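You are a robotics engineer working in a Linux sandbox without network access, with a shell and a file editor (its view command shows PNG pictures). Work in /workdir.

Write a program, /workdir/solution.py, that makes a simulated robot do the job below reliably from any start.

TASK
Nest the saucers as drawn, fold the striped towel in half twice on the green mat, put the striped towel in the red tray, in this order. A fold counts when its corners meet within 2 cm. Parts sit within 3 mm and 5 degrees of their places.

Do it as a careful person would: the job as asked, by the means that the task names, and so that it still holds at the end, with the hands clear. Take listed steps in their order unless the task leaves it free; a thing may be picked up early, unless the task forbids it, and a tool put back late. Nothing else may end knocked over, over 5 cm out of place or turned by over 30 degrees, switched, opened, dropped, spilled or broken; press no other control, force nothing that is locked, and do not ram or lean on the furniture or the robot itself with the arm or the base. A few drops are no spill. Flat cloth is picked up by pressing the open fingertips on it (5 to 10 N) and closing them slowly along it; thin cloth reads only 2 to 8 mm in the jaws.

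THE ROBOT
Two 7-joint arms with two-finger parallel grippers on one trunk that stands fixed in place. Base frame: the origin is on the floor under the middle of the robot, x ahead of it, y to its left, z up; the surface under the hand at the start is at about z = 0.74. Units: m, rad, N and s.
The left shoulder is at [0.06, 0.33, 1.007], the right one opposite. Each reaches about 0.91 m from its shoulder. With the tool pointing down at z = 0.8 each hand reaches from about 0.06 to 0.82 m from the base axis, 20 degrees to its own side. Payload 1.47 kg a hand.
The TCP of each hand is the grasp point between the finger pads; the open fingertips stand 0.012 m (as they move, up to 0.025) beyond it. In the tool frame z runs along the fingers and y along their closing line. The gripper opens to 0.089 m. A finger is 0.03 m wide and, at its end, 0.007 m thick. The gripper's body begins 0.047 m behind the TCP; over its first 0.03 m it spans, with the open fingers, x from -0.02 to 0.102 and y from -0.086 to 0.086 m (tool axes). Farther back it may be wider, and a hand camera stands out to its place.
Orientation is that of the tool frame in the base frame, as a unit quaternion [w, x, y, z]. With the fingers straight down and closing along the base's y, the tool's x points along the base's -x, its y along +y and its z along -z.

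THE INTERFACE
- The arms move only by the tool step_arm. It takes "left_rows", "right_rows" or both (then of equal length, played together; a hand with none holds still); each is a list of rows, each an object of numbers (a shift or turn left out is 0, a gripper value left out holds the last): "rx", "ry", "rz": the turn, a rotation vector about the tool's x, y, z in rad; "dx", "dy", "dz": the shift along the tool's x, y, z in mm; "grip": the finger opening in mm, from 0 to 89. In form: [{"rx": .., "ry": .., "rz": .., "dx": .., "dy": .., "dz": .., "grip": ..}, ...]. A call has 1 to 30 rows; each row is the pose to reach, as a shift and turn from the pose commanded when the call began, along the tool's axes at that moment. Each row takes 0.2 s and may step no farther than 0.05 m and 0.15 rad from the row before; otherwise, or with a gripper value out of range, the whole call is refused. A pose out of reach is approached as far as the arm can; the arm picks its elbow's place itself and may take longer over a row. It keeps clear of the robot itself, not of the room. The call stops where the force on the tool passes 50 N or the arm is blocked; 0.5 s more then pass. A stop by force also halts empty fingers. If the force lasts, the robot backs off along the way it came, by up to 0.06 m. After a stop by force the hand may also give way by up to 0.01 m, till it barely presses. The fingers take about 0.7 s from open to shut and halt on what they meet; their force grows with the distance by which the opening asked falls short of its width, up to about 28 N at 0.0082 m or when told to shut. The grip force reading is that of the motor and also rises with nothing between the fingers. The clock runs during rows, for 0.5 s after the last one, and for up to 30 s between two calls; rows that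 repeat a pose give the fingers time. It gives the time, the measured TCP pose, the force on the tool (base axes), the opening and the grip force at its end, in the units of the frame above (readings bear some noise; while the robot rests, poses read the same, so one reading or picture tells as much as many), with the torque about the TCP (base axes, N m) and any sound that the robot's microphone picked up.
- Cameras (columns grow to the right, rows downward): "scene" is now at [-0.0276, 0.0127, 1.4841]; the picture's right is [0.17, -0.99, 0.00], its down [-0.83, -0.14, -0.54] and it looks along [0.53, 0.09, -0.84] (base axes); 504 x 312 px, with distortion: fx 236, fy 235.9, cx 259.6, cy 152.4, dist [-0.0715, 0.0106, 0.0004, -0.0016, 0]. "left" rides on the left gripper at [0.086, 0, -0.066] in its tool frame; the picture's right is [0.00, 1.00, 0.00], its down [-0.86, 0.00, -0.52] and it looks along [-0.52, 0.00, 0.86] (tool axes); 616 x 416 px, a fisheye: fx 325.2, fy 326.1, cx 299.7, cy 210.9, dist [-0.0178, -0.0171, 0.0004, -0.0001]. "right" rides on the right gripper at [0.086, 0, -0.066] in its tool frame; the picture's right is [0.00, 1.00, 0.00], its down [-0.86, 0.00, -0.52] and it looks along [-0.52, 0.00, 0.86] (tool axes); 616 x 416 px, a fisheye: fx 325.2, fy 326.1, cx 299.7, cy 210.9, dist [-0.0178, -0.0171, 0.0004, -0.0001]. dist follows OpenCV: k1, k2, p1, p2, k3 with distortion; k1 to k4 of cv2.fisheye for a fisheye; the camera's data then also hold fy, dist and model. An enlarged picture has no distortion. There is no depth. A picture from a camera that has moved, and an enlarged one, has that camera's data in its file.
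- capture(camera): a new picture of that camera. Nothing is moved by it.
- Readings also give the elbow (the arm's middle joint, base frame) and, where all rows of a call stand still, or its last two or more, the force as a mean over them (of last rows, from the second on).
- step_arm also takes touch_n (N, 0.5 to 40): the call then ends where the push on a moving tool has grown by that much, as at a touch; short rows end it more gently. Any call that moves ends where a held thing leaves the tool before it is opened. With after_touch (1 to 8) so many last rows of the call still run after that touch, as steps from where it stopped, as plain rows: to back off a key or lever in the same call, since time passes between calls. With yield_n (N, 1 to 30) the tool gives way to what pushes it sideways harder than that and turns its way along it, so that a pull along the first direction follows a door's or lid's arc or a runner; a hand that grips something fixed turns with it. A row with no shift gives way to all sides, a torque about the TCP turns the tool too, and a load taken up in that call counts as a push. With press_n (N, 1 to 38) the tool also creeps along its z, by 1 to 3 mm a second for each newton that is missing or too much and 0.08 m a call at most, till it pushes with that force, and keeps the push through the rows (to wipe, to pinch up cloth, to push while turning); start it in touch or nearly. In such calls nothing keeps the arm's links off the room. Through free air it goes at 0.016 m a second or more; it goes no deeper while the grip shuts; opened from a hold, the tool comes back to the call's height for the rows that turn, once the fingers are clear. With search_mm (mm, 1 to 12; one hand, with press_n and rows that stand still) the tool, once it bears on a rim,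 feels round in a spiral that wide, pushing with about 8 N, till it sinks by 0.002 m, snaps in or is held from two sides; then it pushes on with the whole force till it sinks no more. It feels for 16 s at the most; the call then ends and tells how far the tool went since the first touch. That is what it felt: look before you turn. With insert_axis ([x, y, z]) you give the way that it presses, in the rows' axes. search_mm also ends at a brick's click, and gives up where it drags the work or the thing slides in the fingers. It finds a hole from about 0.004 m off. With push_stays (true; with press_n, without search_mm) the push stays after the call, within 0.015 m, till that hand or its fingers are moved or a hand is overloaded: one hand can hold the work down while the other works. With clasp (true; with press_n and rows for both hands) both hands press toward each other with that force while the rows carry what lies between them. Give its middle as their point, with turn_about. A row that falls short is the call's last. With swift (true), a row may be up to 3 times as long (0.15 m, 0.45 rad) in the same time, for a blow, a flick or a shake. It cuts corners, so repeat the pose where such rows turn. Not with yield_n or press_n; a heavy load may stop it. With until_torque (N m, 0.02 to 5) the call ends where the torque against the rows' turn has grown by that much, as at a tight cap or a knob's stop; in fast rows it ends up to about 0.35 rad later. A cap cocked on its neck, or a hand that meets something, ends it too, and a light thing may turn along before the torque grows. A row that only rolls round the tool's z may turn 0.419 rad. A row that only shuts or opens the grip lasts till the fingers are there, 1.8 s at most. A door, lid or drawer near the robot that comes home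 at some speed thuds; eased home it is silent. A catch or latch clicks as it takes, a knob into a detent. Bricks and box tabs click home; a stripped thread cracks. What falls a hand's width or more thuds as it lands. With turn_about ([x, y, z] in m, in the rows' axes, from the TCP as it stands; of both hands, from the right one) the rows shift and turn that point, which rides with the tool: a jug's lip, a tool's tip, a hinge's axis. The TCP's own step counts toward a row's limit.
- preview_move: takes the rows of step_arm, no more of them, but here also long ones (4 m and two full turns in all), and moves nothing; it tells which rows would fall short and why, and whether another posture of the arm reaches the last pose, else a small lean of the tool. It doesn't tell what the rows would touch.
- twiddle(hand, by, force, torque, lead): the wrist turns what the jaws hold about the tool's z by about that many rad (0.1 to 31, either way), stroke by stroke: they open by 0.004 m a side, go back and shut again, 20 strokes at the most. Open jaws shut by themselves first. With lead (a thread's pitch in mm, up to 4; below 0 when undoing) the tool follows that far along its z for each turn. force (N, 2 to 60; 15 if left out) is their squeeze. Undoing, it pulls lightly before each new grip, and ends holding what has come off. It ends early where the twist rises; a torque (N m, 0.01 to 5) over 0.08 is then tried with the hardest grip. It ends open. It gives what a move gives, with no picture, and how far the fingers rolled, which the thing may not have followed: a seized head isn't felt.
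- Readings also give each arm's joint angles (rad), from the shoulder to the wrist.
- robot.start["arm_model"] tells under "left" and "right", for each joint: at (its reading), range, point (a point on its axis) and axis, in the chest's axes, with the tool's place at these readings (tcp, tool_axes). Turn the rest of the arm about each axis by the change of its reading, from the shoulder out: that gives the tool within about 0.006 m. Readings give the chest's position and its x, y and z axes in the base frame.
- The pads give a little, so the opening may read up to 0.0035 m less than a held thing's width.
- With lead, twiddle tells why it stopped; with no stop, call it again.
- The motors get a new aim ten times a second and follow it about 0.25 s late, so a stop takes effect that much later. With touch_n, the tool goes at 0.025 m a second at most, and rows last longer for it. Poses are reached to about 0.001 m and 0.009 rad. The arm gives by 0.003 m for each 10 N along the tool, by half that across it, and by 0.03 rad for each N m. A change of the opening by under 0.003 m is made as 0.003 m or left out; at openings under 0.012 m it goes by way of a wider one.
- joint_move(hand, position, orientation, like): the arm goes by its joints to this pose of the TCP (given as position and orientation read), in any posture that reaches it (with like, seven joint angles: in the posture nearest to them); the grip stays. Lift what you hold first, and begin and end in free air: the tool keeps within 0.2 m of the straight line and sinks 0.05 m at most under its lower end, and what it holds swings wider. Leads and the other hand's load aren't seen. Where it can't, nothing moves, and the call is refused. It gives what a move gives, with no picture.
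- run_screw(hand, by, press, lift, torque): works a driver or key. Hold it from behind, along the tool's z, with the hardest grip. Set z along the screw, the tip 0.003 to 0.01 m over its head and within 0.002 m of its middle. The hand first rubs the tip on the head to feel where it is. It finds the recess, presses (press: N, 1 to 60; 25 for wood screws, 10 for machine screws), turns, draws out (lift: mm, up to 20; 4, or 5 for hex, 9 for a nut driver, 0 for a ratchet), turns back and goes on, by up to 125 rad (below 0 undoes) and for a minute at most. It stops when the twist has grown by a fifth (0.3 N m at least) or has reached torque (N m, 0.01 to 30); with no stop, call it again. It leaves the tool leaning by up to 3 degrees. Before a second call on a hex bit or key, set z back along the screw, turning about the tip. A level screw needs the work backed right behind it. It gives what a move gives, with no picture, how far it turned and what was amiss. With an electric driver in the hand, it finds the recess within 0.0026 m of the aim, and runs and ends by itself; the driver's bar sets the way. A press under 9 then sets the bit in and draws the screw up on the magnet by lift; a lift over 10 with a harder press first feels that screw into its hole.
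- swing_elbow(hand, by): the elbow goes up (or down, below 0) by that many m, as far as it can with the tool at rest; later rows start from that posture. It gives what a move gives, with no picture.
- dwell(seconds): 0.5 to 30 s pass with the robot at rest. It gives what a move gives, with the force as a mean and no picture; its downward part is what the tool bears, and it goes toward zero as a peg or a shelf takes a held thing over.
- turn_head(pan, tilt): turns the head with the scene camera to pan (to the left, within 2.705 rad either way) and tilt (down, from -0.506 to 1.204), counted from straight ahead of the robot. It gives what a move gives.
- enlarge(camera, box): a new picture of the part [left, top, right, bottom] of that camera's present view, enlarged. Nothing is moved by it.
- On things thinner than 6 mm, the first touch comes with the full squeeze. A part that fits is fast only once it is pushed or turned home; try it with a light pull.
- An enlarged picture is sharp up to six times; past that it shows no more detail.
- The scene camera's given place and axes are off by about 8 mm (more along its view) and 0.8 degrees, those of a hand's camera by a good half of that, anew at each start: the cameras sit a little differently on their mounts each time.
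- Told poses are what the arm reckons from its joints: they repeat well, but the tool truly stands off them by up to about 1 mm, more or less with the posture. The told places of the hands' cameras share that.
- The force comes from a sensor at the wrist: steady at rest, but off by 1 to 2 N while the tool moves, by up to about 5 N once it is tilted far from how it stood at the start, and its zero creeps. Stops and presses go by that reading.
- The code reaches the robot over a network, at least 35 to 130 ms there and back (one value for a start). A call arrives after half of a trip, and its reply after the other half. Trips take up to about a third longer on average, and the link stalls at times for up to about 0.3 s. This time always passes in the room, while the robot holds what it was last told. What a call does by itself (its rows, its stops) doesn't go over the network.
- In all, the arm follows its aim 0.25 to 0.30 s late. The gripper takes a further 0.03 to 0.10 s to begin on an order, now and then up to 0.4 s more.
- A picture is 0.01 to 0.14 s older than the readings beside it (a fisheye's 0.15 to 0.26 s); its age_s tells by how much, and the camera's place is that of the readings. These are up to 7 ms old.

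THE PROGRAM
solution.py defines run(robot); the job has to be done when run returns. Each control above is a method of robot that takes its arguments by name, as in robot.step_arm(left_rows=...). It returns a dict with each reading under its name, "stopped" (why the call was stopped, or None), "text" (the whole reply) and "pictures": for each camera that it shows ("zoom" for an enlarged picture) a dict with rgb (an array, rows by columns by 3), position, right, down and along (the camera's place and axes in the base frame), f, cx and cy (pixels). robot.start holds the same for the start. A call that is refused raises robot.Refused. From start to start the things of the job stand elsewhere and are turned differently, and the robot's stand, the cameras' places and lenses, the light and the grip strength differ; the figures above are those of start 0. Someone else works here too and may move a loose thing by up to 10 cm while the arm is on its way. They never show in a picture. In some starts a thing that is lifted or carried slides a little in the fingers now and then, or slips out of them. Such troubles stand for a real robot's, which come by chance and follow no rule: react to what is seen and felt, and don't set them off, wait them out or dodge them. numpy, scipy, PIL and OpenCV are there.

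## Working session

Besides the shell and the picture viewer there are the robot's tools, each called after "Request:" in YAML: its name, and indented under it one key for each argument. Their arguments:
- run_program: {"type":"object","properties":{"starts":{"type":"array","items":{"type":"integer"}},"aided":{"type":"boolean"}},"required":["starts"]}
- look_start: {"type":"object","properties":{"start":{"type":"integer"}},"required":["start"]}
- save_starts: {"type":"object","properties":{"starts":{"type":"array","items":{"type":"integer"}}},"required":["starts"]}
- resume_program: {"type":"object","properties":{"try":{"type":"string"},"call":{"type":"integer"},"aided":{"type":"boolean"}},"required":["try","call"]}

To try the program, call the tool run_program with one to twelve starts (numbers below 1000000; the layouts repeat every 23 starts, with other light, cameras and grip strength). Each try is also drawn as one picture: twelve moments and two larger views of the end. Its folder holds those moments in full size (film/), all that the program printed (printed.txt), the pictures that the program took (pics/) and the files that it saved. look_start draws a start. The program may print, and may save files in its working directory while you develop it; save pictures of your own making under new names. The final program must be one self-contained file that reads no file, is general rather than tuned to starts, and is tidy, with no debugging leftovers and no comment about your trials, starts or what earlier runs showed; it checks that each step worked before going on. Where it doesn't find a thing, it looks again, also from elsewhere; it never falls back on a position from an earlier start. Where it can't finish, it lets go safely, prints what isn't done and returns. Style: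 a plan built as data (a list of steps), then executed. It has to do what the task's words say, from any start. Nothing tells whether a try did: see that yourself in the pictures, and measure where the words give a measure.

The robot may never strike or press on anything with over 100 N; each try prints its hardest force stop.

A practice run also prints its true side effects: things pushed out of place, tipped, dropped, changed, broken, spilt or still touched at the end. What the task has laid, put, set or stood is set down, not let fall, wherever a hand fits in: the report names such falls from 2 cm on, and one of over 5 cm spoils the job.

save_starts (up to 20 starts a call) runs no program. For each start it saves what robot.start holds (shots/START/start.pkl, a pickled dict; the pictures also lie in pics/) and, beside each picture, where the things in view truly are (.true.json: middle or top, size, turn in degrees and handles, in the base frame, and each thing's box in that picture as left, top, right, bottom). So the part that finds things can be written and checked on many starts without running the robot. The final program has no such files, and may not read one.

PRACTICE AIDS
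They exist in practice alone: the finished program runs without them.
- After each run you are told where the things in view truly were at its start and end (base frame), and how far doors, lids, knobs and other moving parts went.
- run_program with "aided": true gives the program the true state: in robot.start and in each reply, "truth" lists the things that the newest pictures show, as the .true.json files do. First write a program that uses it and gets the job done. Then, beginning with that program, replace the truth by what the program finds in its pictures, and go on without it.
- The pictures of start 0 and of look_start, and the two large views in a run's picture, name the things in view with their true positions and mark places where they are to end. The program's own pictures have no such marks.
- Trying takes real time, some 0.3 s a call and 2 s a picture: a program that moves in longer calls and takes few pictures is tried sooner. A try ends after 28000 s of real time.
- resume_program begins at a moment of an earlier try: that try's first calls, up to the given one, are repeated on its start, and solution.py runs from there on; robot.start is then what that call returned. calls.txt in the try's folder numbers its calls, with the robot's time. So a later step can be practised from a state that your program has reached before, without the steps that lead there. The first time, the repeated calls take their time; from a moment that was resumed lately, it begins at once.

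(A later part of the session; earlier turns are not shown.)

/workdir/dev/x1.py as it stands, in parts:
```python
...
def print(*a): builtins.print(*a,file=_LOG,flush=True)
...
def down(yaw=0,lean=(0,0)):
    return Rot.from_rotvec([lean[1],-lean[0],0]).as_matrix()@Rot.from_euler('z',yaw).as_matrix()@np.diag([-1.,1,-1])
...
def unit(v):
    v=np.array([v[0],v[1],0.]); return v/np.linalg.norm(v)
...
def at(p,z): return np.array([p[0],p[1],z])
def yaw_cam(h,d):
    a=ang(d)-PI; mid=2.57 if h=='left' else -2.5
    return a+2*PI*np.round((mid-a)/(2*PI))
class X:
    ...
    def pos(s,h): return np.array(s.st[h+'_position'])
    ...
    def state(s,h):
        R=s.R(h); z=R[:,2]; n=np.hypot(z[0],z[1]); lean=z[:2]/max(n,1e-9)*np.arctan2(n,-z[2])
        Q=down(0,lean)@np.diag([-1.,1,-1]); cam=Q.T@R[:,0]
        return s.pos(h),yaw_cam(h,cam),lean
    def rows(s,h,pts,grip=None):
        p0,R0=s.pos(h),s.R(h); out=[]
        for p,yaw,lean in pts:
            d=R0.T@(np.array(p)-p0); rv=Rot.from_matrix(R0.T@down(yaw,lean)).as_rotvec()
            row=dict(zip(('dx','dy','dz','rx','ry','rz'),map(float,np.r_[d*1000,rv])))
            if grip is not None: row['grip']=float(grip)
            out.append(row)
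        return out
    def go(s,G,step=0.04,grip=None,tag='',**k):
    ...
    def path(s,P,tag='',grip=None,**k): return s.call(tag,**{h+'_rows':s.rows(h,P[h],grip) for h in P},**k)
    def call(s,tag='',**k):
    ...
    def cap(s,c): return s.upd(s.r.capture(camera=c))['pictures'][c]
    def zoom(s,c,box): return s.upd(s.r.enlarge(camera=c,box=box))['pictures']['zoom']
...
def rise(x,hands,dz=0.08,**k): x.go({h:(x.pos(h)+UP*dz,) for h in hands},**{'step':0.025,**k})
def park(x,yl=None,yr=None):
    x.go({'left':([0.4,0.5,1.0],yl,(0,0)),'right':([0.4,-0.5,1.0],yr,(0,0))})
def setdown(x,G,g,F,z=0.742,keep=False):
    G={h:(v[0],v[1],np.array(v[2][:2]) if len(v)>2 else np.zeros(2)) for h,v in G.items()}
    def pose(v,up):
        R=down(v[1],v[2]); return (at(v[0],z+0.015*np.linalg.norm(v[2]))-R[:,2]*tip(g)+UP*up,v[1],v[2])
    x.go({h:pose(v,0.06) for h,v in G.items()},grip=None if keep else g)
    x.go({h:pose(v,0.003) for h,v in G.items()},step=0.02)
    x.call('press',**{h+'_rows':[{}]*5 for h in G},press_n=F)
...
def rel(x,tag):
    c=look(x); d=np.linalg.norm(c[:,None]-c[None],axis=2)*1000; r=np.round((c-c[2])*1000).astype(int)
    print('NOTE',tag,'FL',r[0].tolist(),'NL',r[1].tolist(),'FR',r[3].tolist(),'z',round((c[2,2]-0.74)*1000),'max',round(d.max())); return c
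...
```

View /workdir/v_a.png

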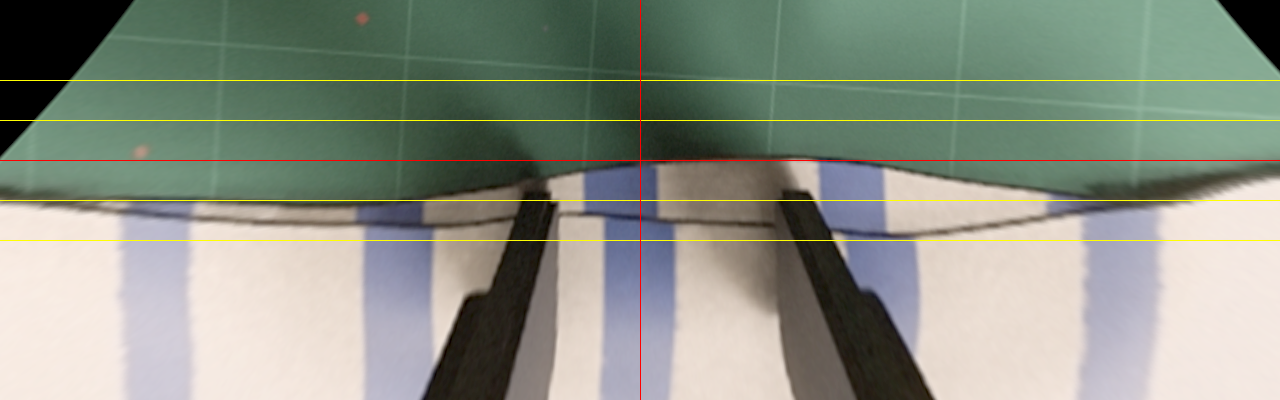

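```bash
cd /workdir && ls && ls runs | tail -5 && cat dev/x1.py && cat dev/e22.py && cat v.sh show.sh hz2.py
```

```text
dev
hz.py
hz2.py
last.sh
mont.py
pics
runs
sheet.py
shots
show.sh
solution.py
start0
v.sh
v_a.png
v_b.png
029_start6
030_start6
031_start6
032_start6
033_start6
import numpy as np, cv2, builtins
from scipy.spatial.transform import Rotation as Rot
np.set_printoptions(precision=4,suppress=True,linewidth=200)
_LOG=open('log.txt','w')
def print(*a): builtins.print(*a,file=_LOG,flush=True)
PI=np.pi; UP=np.array([0,0,1.]); HANDS=('left','right')
def Rq(q): return Rot.from_quat([q[1],q[2],q[3],q[0]]).as_matrix()
def down(yaw=0,lean=(0,0)):
    return Rot.from_rotvec([lean[1],-lean[0],0]).as_matrix()@Rot.from_euler('z',yaw).as_matrix()@np.diag([-1.,1,-1])
def tip(g): return float(np.interp(g,[0,6,15,30,45,60,75,89],[.0242,.0249,.0253,.0249,.0235,.0211,.0172,.0122]))
def unit(v):
    v=np.array([v[0],v[1],0.]); return v/np.linalg.norm(v)
def ang(v): return np.arctan2(v[1],v[0])
def at(p,z): return np.array([p[0],p[1],z])
def yaw_cam(h,d):
    a=ang(d)-PI; mid=2.57 if h=='left' else -2.5
    return a+2*PI*np.round((mid-a)/(2*PI))
class X:
    def __init__(s,robot):
        s.r=robot; s.T={}; s.upd(robot.start)
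    def upd(s,r):
        if 'left_position' in r: s.st=r
        for t in r.get('truth',[]): s.T[t['name']]=t
        return r
    def pos(s,h): return np.array(s.st[h+'_position'])
    def R(s,h): return Rq(s.st[h+'_orientation'])
    def state(s,h):
        R=s.R(h); z=R[:,2]; n=np.hypot(z[0],z[1]); lean=z[:2]/max(n,1e-9)*np.arctan2(n,-z[2])
        Q=down(0,lean)@np.diag([-1.,1,-1]); cam=Q.T@R[:,0]
        return s.pos(h),yaw_cam(h,cam),lean
    def rows(s,h,pts,grip=None):
        p0,R0=s.pos(h),s.R(h); out=[]
        for p,yaw,lean in pts:
            d=R0.T@(np.array(p)-p0); rv=Rot.from_matrix(R0.T@down(yaw,lean)).as_rotvec()
            row=dict(zip(('dx','dy','dz','rx','ry','rz'),map(float,np.r_[d*1000,rv])))
            if grip is not None: row['grip']=float(grip)
            out.append(row)
        return out
    def go(s,G,step=0.04,grip=None,tag='',**k):
        A={};B={};n=1
        for h,g in G.items():
            a=s.state(h); g=list(g)+[None]*(3-len(g))
            b=[np.array(g[i],float) if g[i] is not None else a[i] for i in range(3)]
            if g[1] is not None and g[2] is None: b[2]=np.zeros(2)
            A[h],B[h]=a,b
            n=max(n,int(max(np.linalg.norm(b[0]-a[0])/step,(abs(b[1]-a[1])+np.linalg.norm(b[2]-a[2]))/0.135))+1)
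        m=22 if max(abs(B[h][1]-A[h][1]) for h in G)>2.9 else 30
        for i0 in range(0,n,m):
            ts=[(i+1)/n for i in range(i0,min(n,i0+m))]
            r=s.call(tag,**{h+'_rows':s.rows(h,[[a+(b-a)*t for a,b in zip(A[h],B[h])] for t in ts],grip) for h in G},**k)
        return r
    def path(s,P,tag='',grip=None,**k): return s.call(tag,**{h+'_rows':s.rows(h,P[h],grip) for h in P},**k)
    def call(s,tag='',**k):
        r=s.upd(s.r.step_arm(**k))
        for h in HANDS:
            if h+'_rows' in k:
                print(f"{r['time']:.1f}",tag,h,r[h+'_position'],'F',r[h+'_ft_force'],'T',r[h+'_torque'],'op',r[h+'_opening'],r[h+'_finger_force'],r['stopped'] or '')
        std=('time','left_','right_','chest','head pan','left joints allow','right joints allow','stops so far')
        for l in r['text'].split('\n'):
            if not l.startswith(std): print('    #',tag,l[:200])
        return r
    def cap(s,c): return s.upd(s.r.capture(camera=c))['pictures'][c]
    def zoom(s,c,box): return s.upd(s.r.enlarge(camera=c,box=box))['pictures']['zoom']
def mat(x): return np.array(x.T['green mat']['top'])
def look(x,tag=None):
    x.zoom('scene',[130,70,390,235]); t=x.T['striped towel']; c=np.array(t['own_corners'])
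    if tag:
        d=np.linalg.norm(c[:,None]-c[None],axis=2)*1000
        print('NOTE',tag,np.round((c-mat(x))*1000).astype(int).tolist(),'L%.0f R%.0f F%.0f N%.0f max%.0f'%(d[0,1],d[2,3],d[0,3],d[1,2],d.max()),'open',t.get('lies_open'),'top',t['top_z'])
    return c
def rise(x,hands,dz=0.08,**k): x.go({h:(x.pos(h)+UP*dz,) for h in hands},**{'step':0.025,**k})
def park(x,yl=None,yr=None):
    x.go({'left':([0.4,0.5,1.0],yl,(0,0)),'right':([0.4,-0.5,1.0],yr,(0,0))})
def setdown(x,G,g,F,z=0.742,keep=False):
    G={h:(v[0],v[1],np.array(v[2][:2]) if len(v)>2 else np.zeros(2)) for h,v in G.items()}
    def pose(v,up):
        R=down(v[1],v[2]); return (at(v[0],z+0.015*np.linalg.norm(v[2]))-R[:,2]*tip(g)+UP*up,v[1],v[2])
    x.go({h:pose(v,0.06) for h,v in G.items()},grip=None if keep else g)
    x.go({h:pose(v,0.003) for h,v in G.items()},step=0.02)
    x.call('press',**{h+'_rows':[{}]*5 for h in G},press_n=F)
def slide(x,G,E,g=89,F=6,step=0.02):
    setdown(x,G,g,F)
    x.go({h:(at(p,x.pos(h)[2]),y) for h,(p,y) in E.items()},step=step,press_n=F,tag='slide')
    rise(x,G)
def close(x,hands,g,F,dg=3.1):
    gs=list(np.arange(g-dg,10,-dg))+[6,0,0]
    for i in range(0,len(gs),30): x.call('close',**{h+'_rows':[{'grip':float(a)} for a in gs[i:i+30]] for h in hands},press_n=F)
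def frame(c,axis):
    # returns corners (a0,a1,b0,b1): a = left hand's edge, b = right hand's edge; 0 = minus side, 1 = plus side
    FL,NL,NR,FR=c
    return (FR,FL,NR,NL) if axis=='x' else (NL,FL,NR,FR)
def reflat(x,axis,k0=1):
    for k in (k0,-k0):
        a0,a1,b0,b1=frame(look(x),axis); u=unit(a1+b1-a0-b0); e=unit(a0+a1-b0-b1)
        A,B=(a1,b1) if k>0 else (a0,b0); half=0.21 if axis=='x' else 0.15
        goal=(mat(x)-(A+B)/2)@u*k+half+(0.03 if k==k0 else 0)
        G={'left':(A-u*k*0.035-e*0.04,yaw_cam('left',e)),'right':(B-u*k*0.035+e*0.04,yaw_cam('right',-e))}
        slide(x,G,{h:(p+u*k*max(goal,0.01),y) for h,(p,y) in G.items()},g=30,step=0.015)
def pinch(x,G,g=44,F=6,z=0.742,dg=3.1):
    setdown(x,G,g,F,z); close(x,G,g,F,dg)
    o=[x.st[h+'_opening'] for h in G]
    x.go({h:(at(x.pos(h),0.81),) for h in G},step=0.01,grip=0)
    print('NOTE pinch',o,[(x.st[h+'_opening'],x.st[h+'_finger_force']) for h in G])
def lay(x,G,d,half,end,run,lean=0.0,zl=0.770,drag=0.0,tag='',pics=False,og=25):
    # end: where the fold ends along d, from the pinch
    P={h:x.pos(h) for h in G}; top=0.741+half+0.013+0.012
    def pose(s,z,a=0): return {h:(at(P[h]+d*s,z),G[h][1],-d[:2]*a+(np.array(G[h][2][:2]) if len(G[h])>2 else 0)) for h in G}
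    x.go(pose(end-drag-run,top),step=0.012,tag='lift'); look(x,tag+' hang')
    if pics:
        for h in G: x.cap(h)
    pts=[pose(end-drag-run+run*t,zl+(top-zl)*(1-t),lean*t) for t in np.linspace(0,1,27)[1:]]
    pts+=[pose(end-drag*(1-t),zl,lean) for t in (.33,.66,1)]
    x.path({h:[p[h] for p in pts] for h in G},'lay'); look(x,tag+' laid')
    if pics:
        for h in G: x.cap(h)
    x.call('open',**{h+'_rows':[{'grip':og}]*2 for h in G})
    x.go({h:(x.pos(h)-x.R(h)[:,2]*0.07,) for h in G},step=0.015)
    if pics:
        for h in G: x.cap(h)
    return look(x,tag+' free')
def strip(c):
    FL,NL,NR,FR=c; e=unit(FL+FR-NL-NR); u=np.array([-e[1],e[0],0]); return (FL+FR+NL+NR)/4,e,u
def reflat2(x,w=0.205,F=6):
    for k,extra in ((1,0.025),(-1,0)):
        c=look(x); o,e,u=strip(c); E=(c[0]+c[3])/2 if k>0 else (c[1]+c[2])/2
        goal=(mat(x)-E)@e*k+0.15+extra
        G={'left':(E-e*k*0.035+u*(w-0.03),yaw_cam('left',u)),'right':(E-e*k*0.035+u*0.03,yaw_cam('right',-u))}
        slide(x,G,{h:(p+e*k*max(goal,0.01),y) for h,(p,y) in G.items()},g=30,step=0.015,F=F)
def stretch2(x,ins=0.045,F=6):
    c=look(x); o,e,u=strip(c); A=(c[0]+c[3])/2; B=(c[1]+c[2])/2
    miss=0.30-min(np.linalg.norm(c[0]-c[1]),np.linalg.norm(c[2]-c[3])); sh=(mat(x)-o)@e
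    G={'left':(A-e*0.05+u*ins,yaw_cam('left',u)),'right':(B+e*0.05+u*ins,yaw_cam('right',-u))}
    slide(x,G,{h:(p+e*(sh+k*(miss/2+0.004)),y) for k,(h,(p,y)) in zip((1,-1),G.items())},g=10,step=0.005,F=F)
def rel(x,tag):
    c=look(x); d=np.linalg.norm(c[:,None]-c[None],axis=2)*1000; r=np.round((c-c[2])*1000).astype(int)
    print('NOTE',tag,'FL',r[0].tolist(),'NL',r[1].tolist(),'FR',r[3].tolist(),'z',round((c[2,2]-0.74)*1000),'max',round(d.max())); return c
def lay2(x,G,P,d,half,end,touch=0.02,drag=0.06,run=1.1,lean=0.4,lean0=0.0,zl=0.770,step=0.008,tag='',hang=False):
    top=0.741+half+0.013; R=(top-touch-zl)*run
    def pose(s,z,a=0): return {h:(at(P[h]+d*s,z),G[h][1],-d[:2]*a+(np.array(G[h][2][:2]) if len(G[h])>2 else 0)) for h in G}
    s0=end-R-drag-touch-0.012
    x.go(pose((x.pos('left')-P['left'])@d*0.5+s0*0.5,top+0.012),step=0.015,tag='lift')
    x.go(pose(s0,top+0.012,lean0),step=0.015,tag='lift')
    if hang: rel(x,tag+' hang')
    K=np.array([(s0,top+0.012,lean0),(s0+touch+0.012,top-touch,lean0),(end-R,top-touch,lean0),(end,zl,lean)])
    L=np.r_[0,np.cumsum(np.linalg.norm(np.diff(K[:,:2],axis=0),axis=1)+1e-6)]; n=int(L[-1]/step)+1
    pts=[pose(*[np.interp(t,L,K[:,j]) for j in range(3)]) for t in np.linspace(0,L[-1],n+1)[1:]]
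    for i in range(0,n,30): x.path({h:[p[h] for p in pts[i:i+30]] for h in G},'lay')
    return rel(x,tag+' laid')
def run(robot):
    x=X(robot); x.cap('scene'); c=look(x); FL,NL,NR,FR=c
    e=unit(FL+FR-NL-NR); u=np.array([-e[1],e[0],0]); o=(FL+FR+NL+NR)/4
    v=dict(io=12,lo=0.1,ic=185,lc=0.0,g=44,gc=44,F=6,dg=3.1); v.update(V); print('NOTE',V)
    G={'left':(o-u*v['io']/1000,yaw_cam('left',u),-u*v['lo']),'right':(o-u*v['ic']/1000,yaw_cam('right',-u),u*v['lc'])}
    if not v['ic']: del G['right']
    if v['g']==v['gc'] or not v['ic']:
        setdown(x,G,v['g'],v['F'],0.743); close(x,G,v['g'],v['F'],v['dg'])
    else:
        x.call('g',left_rows=[{'grip':v['g']}]*2,right_rows=[{'grip':v['gc']}]*2)
        setdown(x,G,v['g'],v['F'],0.743,keep=True)
        n=int(max(v['g'],v['gc'])/v['dg'])
        x.call('close',**{h+'_rows':[{'grip':float(max(0,g-v['dg']*(i+1)) if g-v['dg']*(i+1)>6 else 0)} for i in range(n+1)] for h,g in (('left',v['g']),('right',v['gc']))},press_n=v['F'])
    x.go({h:(at(x.pos(h),0.81),) for h in G},step=0.01,grip=0)
    print('NOTE op',[x.st[h+'_opening'] for h in G]); P={h:x.pos(h) for h in G}
    x.go({h:(at(x.pos(h),0.92),) for h in G},step=0.012); rel(x,'hang')
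    for h in HANDS: x.zoom(h,[170,100,430,330])
    lay2(x,G,P,e,0.15,0.17,touch=0.03,drag=0.07,run=1.05,lean=0.4,lean0=0.2,step=0.012,tag='+')
    lay2(x,G,P,-e,0.15,0.02,touch=0.03,drag=0.07,run=1.05,lean=0.25,lean0=0.2,step=0.012,tag='-')
    x.call('open',**{h+'_rows':[{'grip':25}]*2 for h in G}); rise(x,G); park(x); rel(x,'free')
cd /workdir; (cat dev/x1.py dev/$1.py; echo "V=dict($2)") > solution.py
for d in $(ls -d runs/* | tail -${1:-1}); do echo $d; grep -E "${2:-#|close|NOTE}" $d/log.txt | cut -c1-230; done
import sys,glob,cv2,numpy as np
n,w=int(sys.argv[1]),int(sys.argv[2]); cols=[]
for d in sorted(glob.glob('runs/*'))[-n:]:
    fs=sorted(glob.glob(d+'/pics/*zoom.png')); ims=[cv2.imread(f) for f in fs]
    h=[i for i in ims if i.shape[1]>600][-2:]
    col=[cv2.resize((255*(i/255.)**0.6).astype(np.uint8),(w,w),interpolation=cv2.INTER_AREA) for i in h]
    col.append(cv2.resize(ims[-1][70:290,140:400],(w,int(w*220/260))))
    col=np.vstack(col); cv2.putText(col,d[5:],(4,16),0,0.5,(0,255,255),1); cols.append(col)
cv2.imwrite('v_a.png',np.hstack(cols))
```

Request:
resume_program:
  try: "027_start6"
  call: 31
  aided: true

```text
start 6: the program ran to its end; ended at 113 s after 23 calls; force stops 0; side effects: none; picture: runs/034_start6/film.png
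truly, at the start (base frame, m): blue mixing saucer middle [0.29, -0.413, 0.753], turned 78.0 degrees; green mixing saucer middle [0.463, -0.311, 0.755], turned -106.0 degrees; yellow mixing saucer middle [0.37, -0.28, 0.755], turned -143.0 degrees; orange mixing saucer middle [0.528, -0.409, 0.754], turned 123.0 degrees; red mixing saucer middle [0.392, -0.403, 0.755], turned 78.0 degrees; saucer lid middle [0.248, -0.294, 0.76], turned 140.0 degrees; striped towel middle [0.306, 0.424, 0.728], its own corners [[0.482, 0.558, 0.664], [0.184, 0.556, 0.632], [0.178, 0.246, 0.684], [0.431, 0.212, 0.744]], 78% lying open; green mat top [0.425, 0.05, 0.74], turned -90.0 degrees; linen tray top [0.625, 0.425, 0.744], turned -90.0 degrees; saucer board middle [0.425, -0.305, 0.743], turned -90.0 degrees; saucer stand middle [0.555, -0.257, 0.753], turned -90.0 degrees; red tray middle [0.625, 0.425, 0.752], turned -90.0 degrees
truly, at the end (base frame, m): blue mixing saucer middle [0.29, -0.413, 0.753], turned 78.0 degrees; green mixing saucer middle [0.463, -0.311, 0.755], turned -106.0 degrees; yellow mixing saucer middle [0.37, -0.28, 0.755], turned -143.0 degrees; orange mixing saucer middle [0.528, -0.409, 0.754], turned 123.0 degrees; red mixing saucer middle [0.392, -0.403, 0.755], turned 78.0 degrees; saucer lid middle [0.248, -0.294, 0.76], turned 140.0 degrees; striped towel middle [0.5, -0.008, 0.753], its own corners [[0.542, 0.002, 0.741], [0.511, 0.027, 0.742], [0.503, 0.013, 0.741], [0.518, -0.025, 0.741]], 24% lying open; green mat top [0.425, 0.05, 0.74], turned -90.0 degrees; linen tray top [0.625, 0.425, 0.744], turned -90.0 degrees; saucer board middle [0.425, -0.305, 0.743], turned -90.0 degrees; red tray middle [0.625, 0.425, 0.752], turned -90.0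 degrees; saucer stand middle [0.555, -0.257, 0.753], turned -90.0 degrees
```

```bash
cd /workdir && sh show.sh 1 "#|NOTE"; python3 hz2.py 1 360
```

```text
runs/034_start6
NOTE {'io': -12, 'lo': -0.08, 'ic': 185}
NOTE op [0.0, 0.002]
NOTE hang FL [203, 11, 2] NL [11, 9, 2] FR [205, 9, 0] z 1 max 205
NOTE + laid FL [124, -3, 1] NL [18, 14, 2] FR [126, -8, 0] z 1 max 126
NOTE - laid FL [39, -11, 0] NL [8, 14, 1] FR [15, -37, 0] z 1 max 51
NOTE free FL [39, -11, 0] NL [8, 14, 1] FR [15, -38, 0] z 1 max 52
```

View /workdir/v_a.png

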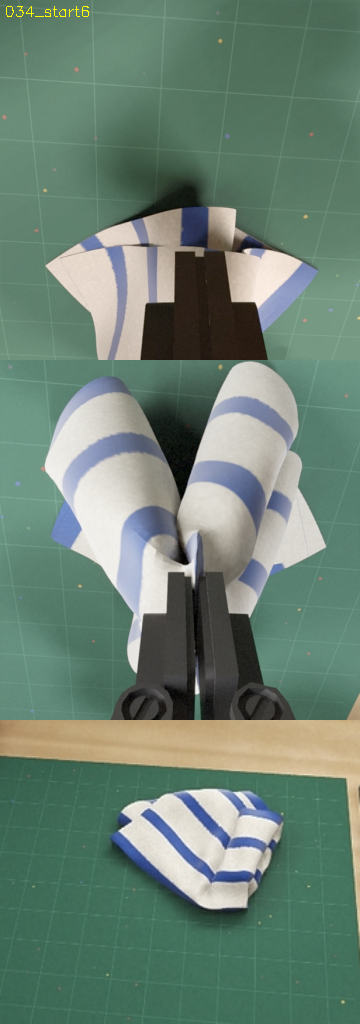

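```bash
cd /workdir && cat >> dev/x1.py <<'EOF'
def plough(x,G,e,g=46,F=6,dg=3.1,z=0.742,hold=1.0):
    setdown(x,G,g,F,z)
    gs=list(np.arange(g-dg,10,-dg))+[6,0,0]; rows={}
    for h in G:
        R=x.R(h); rows[h+'_rows']=[dict(zip(('dx','dy','dz'),map(float,R.T@(e*(g-max(a,4))/2*hold))),grip=float(a)) for a in gs]
    x.call('close',**rows,press_n=F)
    o=[x.st[h+'_opening'] for h in G]
    x.go({h:(at(x.pos(h),0.81),) for h in G},step=0.01,grip=0)
    print('NOTE plough',o,[(x.st[h+'_opening'],x.st[h+'_finger_force']) for h in G])
def poly(x,pose,K,step=0.015,tag='lay'):
    K=np.array(K,float); L=np.r_[0,np.cumsum(np.linalg.norm(np.diff(K[:,:2],axis=0),axis=1)+np.abs(np.diff(K[:,2]))*0.12+1e-6)]; n=int(L[-1]/step)+1
    pts=[pose(*[np.interp(t,L,K[:,j]) for j in range(K.shape[1])]) for t in np.linspace(0,L[-1],n+1)[1:]]
    for i in range(0,n,30): x.path({h:[p[h] for p in pts[i:i+30]] for h in pts[0]},tag)
EOF
cat > dev/e23.py <<'EOF'
def run(robot):
    x=X(robot); x.cap('scene'); c=rel(x,'begin'); FL,NL,NR,FR=c
    e=unit(FL+FR-NL-NR); u=np.array([-e[1],e[0],0]); o=(NL+NR)/2
    v=dict(io=20,ic=170,d=33,g=46,t=0.08,F=6,dg=3.1,hold=1.0,so=0.05); v.update(V); print('NOTE',V)
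    s=(v['d']-v['g']/2)/1000
    G={'left':(o-u*v['io']/1000+e*s,yaw_cam('left',u),e*v['t']-u*v['so']*0),'right':(o-u*v['ic']/1000+e*(s-0.006),yaw_cam('right',-u),e*v['t'])}
    plough(x,G,e,v['g'],v['F'],v['dg'],hold=v['hold']); rel(x,'up')
    for h in HANDS: x.zoom(h,[170,100,430,330])
    P={h:x.pos(h) for h in G}
    def pose(s,z,a=0): return {h:(at(P[h]+e*s,z),G[h][1],e[:2]*a) for h in G}
    poly(x,pose,[(0,.81,v['t']),(0.08,0.95,0),(0.10,1.07,0)]); rel(x,'hang')
    poly(x,pose,[(0.10,1.07,0),(0.13,1.02,0),(0.20,1.01,0),(0.26,0.93,0)]); c=rel(x,'half')
    B=(c[0]+c[3])/2; sB=(B-P['left'])@e; print('NOTE sB',sB,(B-P['left'])@u)
    poly(x,pose,[(0.26,0.93,0),(sB+0.15,0.90,0),(sB+0.09,0.86,0.2),(sB+0.03,0.79,0.3)]); c=rel(x,'near')
    B=(c[0]+c[3])/2; A=(c[1]+c[2])/2; print('NOTE A',(A-P['left'])@e,(B-P['left'])@e,x.pos('left')-A)
    sB=(B-P['left'])@e
    x.go(pose(sB+0.025,0.772,0.3),step=0.01); rel(x,'down')
    x.call('open',**{h+'_rows':[{'grip':30}]*2 for h in G}); rise(x,G); park(x); rel(x,'free')
EOF
sh v.sh e23 ""
```

```text
(no output)
```

Request:
resume_program:
  try: "027_start6"
  call: 31
  aided: true

```text
start 6: the program ran to its end; ended at 101 s after 22 calls; force stops 0; side effects: none; picture: runs/035_start6/film.png
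truly, at the start (base frame, m): blue mixing saucer middle [0.29, -0.413, 0.753], turned 78.0 degrees; green mixing saucer middle [0.463, -0.311, 0.755], turned -106.0 degrees; yellow mixing saucer middle [0.37, -0.28, 0.755], turned -143.0 degrees; orange mixing saucer middle [0.528, -0.409, 0.754], turned 123.0 degrees; red mixing saucer middle [0.392, -0.403, 0.755], turned 78.0 degrees; saucer lid middle [0.248, -0.294, 0.76], turned 140.0 degrees; striped towel middle [0.306, 0.424, 0.728], its own corners [[0.482, 0.558, 0.664], [0.184, 0.556, 0.632], [0.178, 0.246, 0.684], [0.431, 0.212, 0.744]], 78% lying open; green mat top [0.425, 0.05, 0.74], turned -90.0 degrees; linen tray top [0.625, 0.425, 0.744], turned -90.0 degrees; saucer board middle [0.425, -0.305, 0.743], turned -90.0 degrees; saucer stand middle [0.555, -0.257, 0.753], turned -90.0 degrees; red tray middle [0.625, 0.425, 0.752], turned -90.0 degrees
truly, at the end (base frame, m): blue mixing saucer middle [0.29, -0.413, 0.753], turned 78.0 degrees; green mixing saucer middle [0.463, -0.311, 0.755], turned -106.0 degrees; yellow mixing saucer middle [0.37, -0.28, 0.755], turned -143.0 degrees; orange mixing saucer middle [0.528, -0.409, 0.754], turned 123.0 degrees; red mixing saucer middle [0.392, -0.403, 0.755], turned 78.0 degrees; saucer lid middle [0.248, -0.294, 0.76], turned 140.0 degrees; striped towel middle [0.487, 0.053, 0.745], its own corners [[0.413, 0.159, 0.741], [0.418, 0.146, 0.749], [0.419, 0.143, 0.745], [0.4, 0.142, 0.748]], 27% lying open; green mat top [0.425, 0.05, 0.74], turned -90.0 degrees; linen tray top [0.625, 0.425, 0.744], turned -90.0 degrees; saucer board middle [0.425, -0.305, 0.743], turned -90.0 degrees; red tray middle [0.625, 0.425, 0.752], turned -90.0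 degrees; saucer stand middle [0.555, -0.257, 0.753], turned -90.0 degrees
```

```bash
cd /workdir && sh show.sh 1 "#|NOTE"; python3 hz2.py 1 360
```

```text
runs/035_start6
NOTE begin FL [298, 30, 1] NL [-1, 3, 2] FR [296, 21, 0] z 1 max 300
NOTE {}
NOTE plough [0.0056, 0.0076] [(0.0056, 27.8), (0.0076, 6.5)]
NOTE up FL [260, 28, -40] NL [-1, 3, 6] FR [260, 20, -41] z 42 max 266
NOTE hang FL [26, 15, -266] NL [0, 4, 7] FR [4, 6, -269] z 303 max 276
NOTE half FL [-122, 8, -162] NL [0, 4, 7] FR [-136, -10, -152] z 163 max 210
NOTE sB 0.12808807805263744 0.02578379841647596
NOTE near FL [-30, 16, -22] NL [-3, 4, 7] FR [-43, -2, -12] z 23 max 45
NOTE A 0.1630710664117036 0.12858645894749302 [-0.0046 -0.0191  0.0237]
NOTE down FL [-27, 15, -4] NL [-3, 3, 7] FR [-40, -3, 6] z 5 max 41
NOTE free FL [-6, 16, -4] NL [-1, 3, 4] FR [-19, -1, 3] z 5 max 23
```

View /workdir/v_a.png

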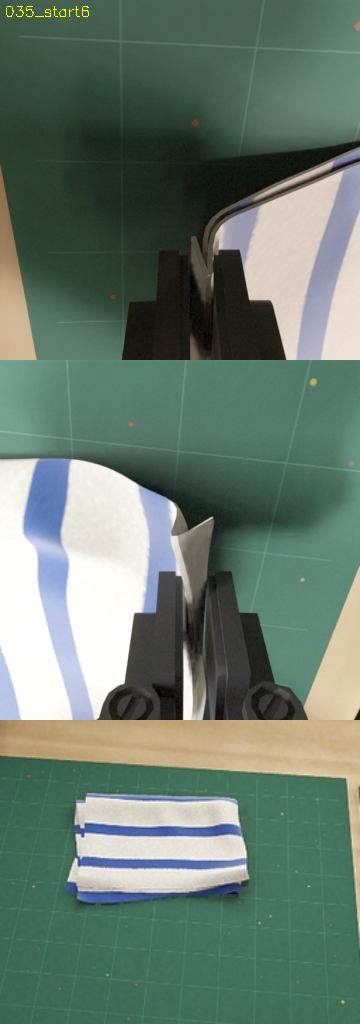

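```bash
cd /workdir && cat > dev/e24.py <<'EOF'
def run(robot):
    x=X(robot); x.cap('scene'); c=rel(x,'begin'); FL,NL,NR,FR=c
    e=unit(FL+FR-NL-NR); u=np.array([-e[1],e[0],0]); o=(NL+NR)/2
    v=dict(io=20,ic=170,d=33,g=46,t=0.08,F=6,dg=3.1,hold=1.0,lean=0.5,H=0.10,short=30,og=45); v.update(V); print('NOTE',V)
    s=(v['d']-v['g']/2)/1000
    G={'left':(o-u*v['io']/1000+e*s,yaw_cam('left',u),e*v['t']),'right':(o-u*v['ic']/1000+e*(s-0.006),yaw_cam('right',-u),e*v['t'])}
    plough(x,G,e,v['g'],v['F'],v['dg'],hold=v['hold']); rel(x,'up')
    P={h:x.pos(h)+x.R(h)[:,2]*0.024 for h in G}
    def pose(s,z,a=0): return {h:(at(P[h]+e*s,0.74+z)-down(G[h][1],e[:2]*a)[:,2]*0.024,G[h][1],e[:2]*a) for h in G}
    S=0.30-(P['left']-o)@e-v['short']/1000; H=v['H']; print('NOTE S',S)
    poly(x,pose,[(0,.046,v['t']),(0.04,H*0.85,0),(S/2,H,-0.1),(S-0.05,H*0.75,-v['lean']*0.7),(S-0.01,0.03,-v['lean']),(S,0.012,-v['lean'])],step=0.012); c=rel(x,'down')
    print('NOTE B moved',np.round((c[0]-FL)*1000),np.round((c[3]-FR)*1000))
    x.call('open',**{h+'_rows':[{'grip':v['og']}]*3 for h in G}); rel(x,'open')
    for h in HANDS: x.zoom(h,[170,100,430,330])
    x.go({h:(x.pos(h)-x.R(h)[:,2]*0.07,) for h in G},step=0.015); park(x); rel(x,'free')
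EOF
sh v.sh e24 ""
```

```text
(no output)
```

Request:
resume_program:
  try: "027_start6"
  call: 31
  aided: true

```text
start 6: the program ran to its end; ended at 92 s after 17 calls; force stops 0; side effects: none; picture: runs/036_start6/film.png
truly, at the start (base frame, m): blue mixing saucer middle [0.29, -0.413, 0.753], turned 78.0 degrees; green mixing saucer middle [0.463, -0.311, 0.755], turned -106.0 degrees; yellow mixing saucer middle [0.37, -0.28, 0.755], turned -143.0 degrees; orange mixing saucer middle [0.528, -0.409, 0.754], turned 123.0 degrees; red mixing saucer middle [0.392, -0.403, 0.755], turned 78.0 degrees; saucer lid middle [0.248, -0.294, 0.76], turned 140.0 degrees; striped towel middle [0.306, 0.424, 0.728], its own corners [[0.482, 0.558, 0.664], [0.184, 0.556, 0.632], [0.178, 0.246, 0.684], [0.431, 0.212, 0.744]], 78% lying open; green mat top [0.425, 0.05, 0.74], turned -90.0 degrees; linen tray top [0.625, 0.425, 0.744], turned -90.0 degrees; saucer board middle [0.425, -0.305, 0.743], turned -90.0 degrees; saucer stand middle [0.555, -0.257, 0.753], turned -90.0 degrees; red tray middle [0.625, 0.425, 0.752], turned -90.0 degrees
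truly, at the end (base frame, m): blue mixing saucer middle [0.29, -0.413, 0.753], turned 78.0 degrees; green mixing saucer middle [0.463, -0.311, 0.755], turned -106.0 degrees; yellow mixing saucer middle [0.37, -0.28, 0.755], turned -143.0 degrees; orange mixing saucer middle [0.528, -0.409, 0.754], turned 123.0 degrees; red mixing saucer middle [0.392, -0.403, 0.755], turned 78.0 degrees; saucer lid middle [0.248, -0.294, 0.76], turned 140.0 degrees; striped towel middle [0.494, 0.052, 0.745], its own corners [[0.558, 0.162, 0.743], [0.556, 0.159, 0.757], [0.54, 0.153, 0.761], [0.557, 0.154, 0.741]], 26% lying open; green mat top [0.425, 0.05, 0.74], turned -90.0 degrees; linen tray top [0.625, 0.425, 0.744], turned -90.0 degrees; saucer board middle [0.425, -0.305, 0.743], turned -90.0 degrees; red tray middle [0.625, 0.425, 0.752], turned -90.0 degrees; saucer stand middle [0.555, -0.257, 0.753], turned -90.0 degrees
```

```bash
cd /workdir && sh show.sh 1 "#|NOTE"; python3 hz2.py 1 360
```

```text
runs/036_start6
NOTE begin FL [298, 30, 1] NL [-1, 3, 2] FR [296, 21, 0] z 1 max 300
NOTE {}
NOTE plough [0.0076, 0.0076] [(0.0076, 5.3), (0.0076, 5.1)]
NOTE up FL [263, 28, -39] NL [0, 4, 6] FR [263, 20, -40] z 41 max 268
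NOTE S 0.2372918408543078
NOTE down FL [29, 9, -9] NL [4, 4, 4] FR [28, 1, -10] z 11 max 32
NOTE B moved [-5. -1.  0.] [-4.  0.  0.]
NOTE open FL [30, 11, -21] NL [8, 5, 5] FR [29, 2, -22] z 23 max 38
NOTE free FL [18, 9, -18] NL [16, 6, -4] FR [17, 1, -20] z 21 max 27
```

View /workdir/v_a.png

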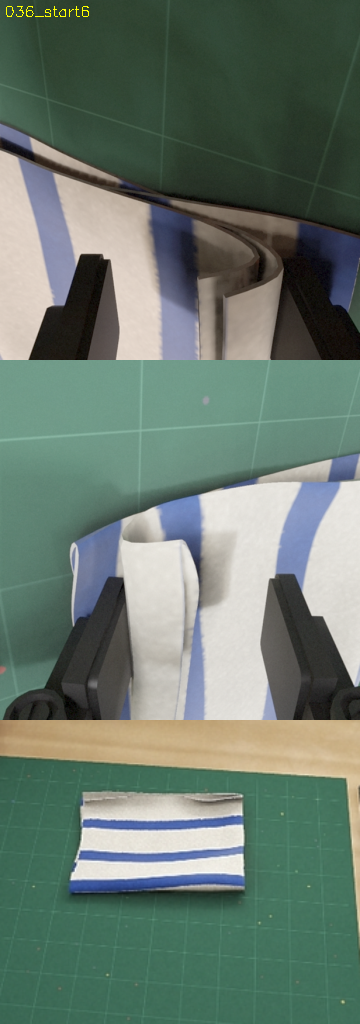

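```bash
cd /workdir && tail -18 runs/036_start6/calls.txt | cut -c1-110; grep -E "close|lay" runs/036_start6/log.txt | cut -c1-170
cat > dev/e25.py <<'EOF'
def run(robot):
    x=X(robot); x.cap('scene'); c=rel(x,'begin'); FL,NL,NR,FR=c
    v=dict(og=30,h=0.009,run=0.06,lean=0.1); v.update(V); print('NOTE',V)
    S={h:x.state(h) for h in HANDS}; e=-unit(S['left'][2]); a0=np.linalg.norm(S['left'][2])
    P={h:x.pos(h)+x.R(h)[:,2]*0.024 for h in HANDS}
    def pose(s,z,a=0): return {h:(at(P[h]+e*s,0.74+z)-down(S[h][1],e[:2]*a)[:,2]*0.024,S[h][1],e[:2]*a) for h in HANDS}
    x.call('open',**{h+'_rows':[{'grip':v['og']}]*2 for h in HANDS}); rel(x,'open')
    poly(x,pose,[(0,0.012,-a0),(0.0,v['h'],-v['lean']),(v['run'],v['h'],-v['lean'])],step=0.008); rel(x,'swept')
    for h in HANDS: x.zoom(h,[170,100,430,330])
    rise(x,HANDS); park(x); rel(x,'free')
EOF
sh v.sh e25 ""
```

```text
31 66.4 s enlarge
32 66.5 s capture
33 66.6 s enlarge
34 70.0 s step_arm
35 71.2 s step_arm
36 72.8 s step_arm
37 76.2 s step_arm
38 77.8 s step_arm
39 77.9 s enlarge
40 84.6 s step_arm
41 84.7 s enlarge
42 86.3 s step_arm
43 86.3 s enlarge
44 86.4 s enlarge
45 86.5 s enlarge
46 88.5 s step_arm
47 92.0 s step_arm
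48 92.1 s enlarge
76.2 close left [0.2855, 0.1152, 0.7666] F [-2.4, 0.0, 6.2] T [0.04, -0.01, 0.01] op 0.0076 5.2 
76.2 close right [0.2912, -0.0338, 0.7661] F [-1.8, 0.4, 4.3] T [0.04, -0.02, 0.0] op 0.0076 4.5 
84.6 lay left [0.5359, 0.1353, 0.7726] F [-0.1, -0.6, 0.5] T [0.02, -0.05, -0.02] op 0.0072 4.6 
84.6 lay right [0.5416, -0.0145, 0.7719] F [0.0, 0.4, 0.1] T [-0.01, -0.02, -0.03] op 0.0072 3.8 
```

Request:
resume_program:
  try: "036_start6"
  call: 41
  aided: true

```text
start 6: the program ran to its end; ended at 95 s after 11 calls; force stops 0; side effects: none; picture: runs/037_start6/film.png
truly, at the start (base frame, m): blue mixing saucer middle [0.29, -0.413, 0.753], turned 78.0 degrees; green mixing saucer middle [0.463, -0.311, 0.755], turned -106.0 degrees; yellow mixing saucer middle [0.37, -0.28, 0.755], turned -143.0 degrees; orange mixing saucer middle [0.528, -0.409, 0.754], turned 123.0 degrees; red mixing saucer middle [0.392, -0.403, 0.755], turned 78.0 degrees; saucer lid middle [0.248, -0.294, 0.76], turned 140.0 degrees; striped towel middle [0.306, 0.424, 0.728], its own corners [[0.482, 0.558, 0.664], [0.184, 0.556, 0.632], [0.178, 0.246, 0.684], [0.431, 0.212, 0.744]], 78% lying open; green mat top [0.425, 0.05, 0.74], turned -90.0 degrees; linen tray top [0.625, 0.425, 0.744], turned -90.0 degrees; saucer board middle [0.425, -0.305, 0.743], turned -90.0 degrees; saucer stand middle [0.555, -0.257, 0.753], turned -90.0 degrees; red tray middle [0.625, 0.425, 0.752], turned -90.0 degrees
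truly, at the end (base frame, m): blue mixing saucer middle [0.29, -0.413, 0.753], turned 78.0 degrees; green mixing saucer middle [0.463, -0.311, 0.755], turned -106.0 degrees; yellow mixing saucer middle [0.37, -0.28, 0.755], turned -143.0 degrees; orange mixing saucer middle [0.528, -0.409, 0.754], turned 123.0 degrees; red mixing saucer middle [0.392, -0.403, 0.755], turned 78.0 degrees; saucer lid middle [0.248, -0.294, 0.76], turned 140.0 degrees; striped towel middle [0.494, 0.051, 0.745], its own corners [[0.555, 0.162, 0.743], [0.557, 0.158, 0.753], [0.554, 0.153, 0.758], [0.554, 0.153, 0.741]], 26% lying open; green mat top [0.425, 0.05, 0.74], turned -90.0 degrees; linen tray top [0.625, 0.425, 0.744], turned -90.0 degrees; saucer board middle [0.425, -0.305, 0.743], turned -90.0 degrees; red tray middle [0.625, 0.425, 0.752], turned -90.0 degrees; saucer stand middle [0.555, -0.257, 0.753], turned -90.0 degrees
```

```bash
cd /workdir && sh show.sh 1 "#|NOTE"; python3 hz2.py 1 360
```

```text
runs/037_start6
NOTE begin FL [29, 9, -9] NL [3, 4, 4] FR [28, 1, -10] z 11 max 32
NOTE {}
NOTE open FL [30, 10, -21] NL [7, 5, 5] FR [29, 2, -22] z 23 max 38
NOTE swept FL [4, 6, -14] NL [5, 2, -3] FR [4, -3, -16] z 17 max 17
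NOTE free FL [1, 9, -15] NL [3, 5, -5] FR [0, 0, -17] z 18 max 18
```

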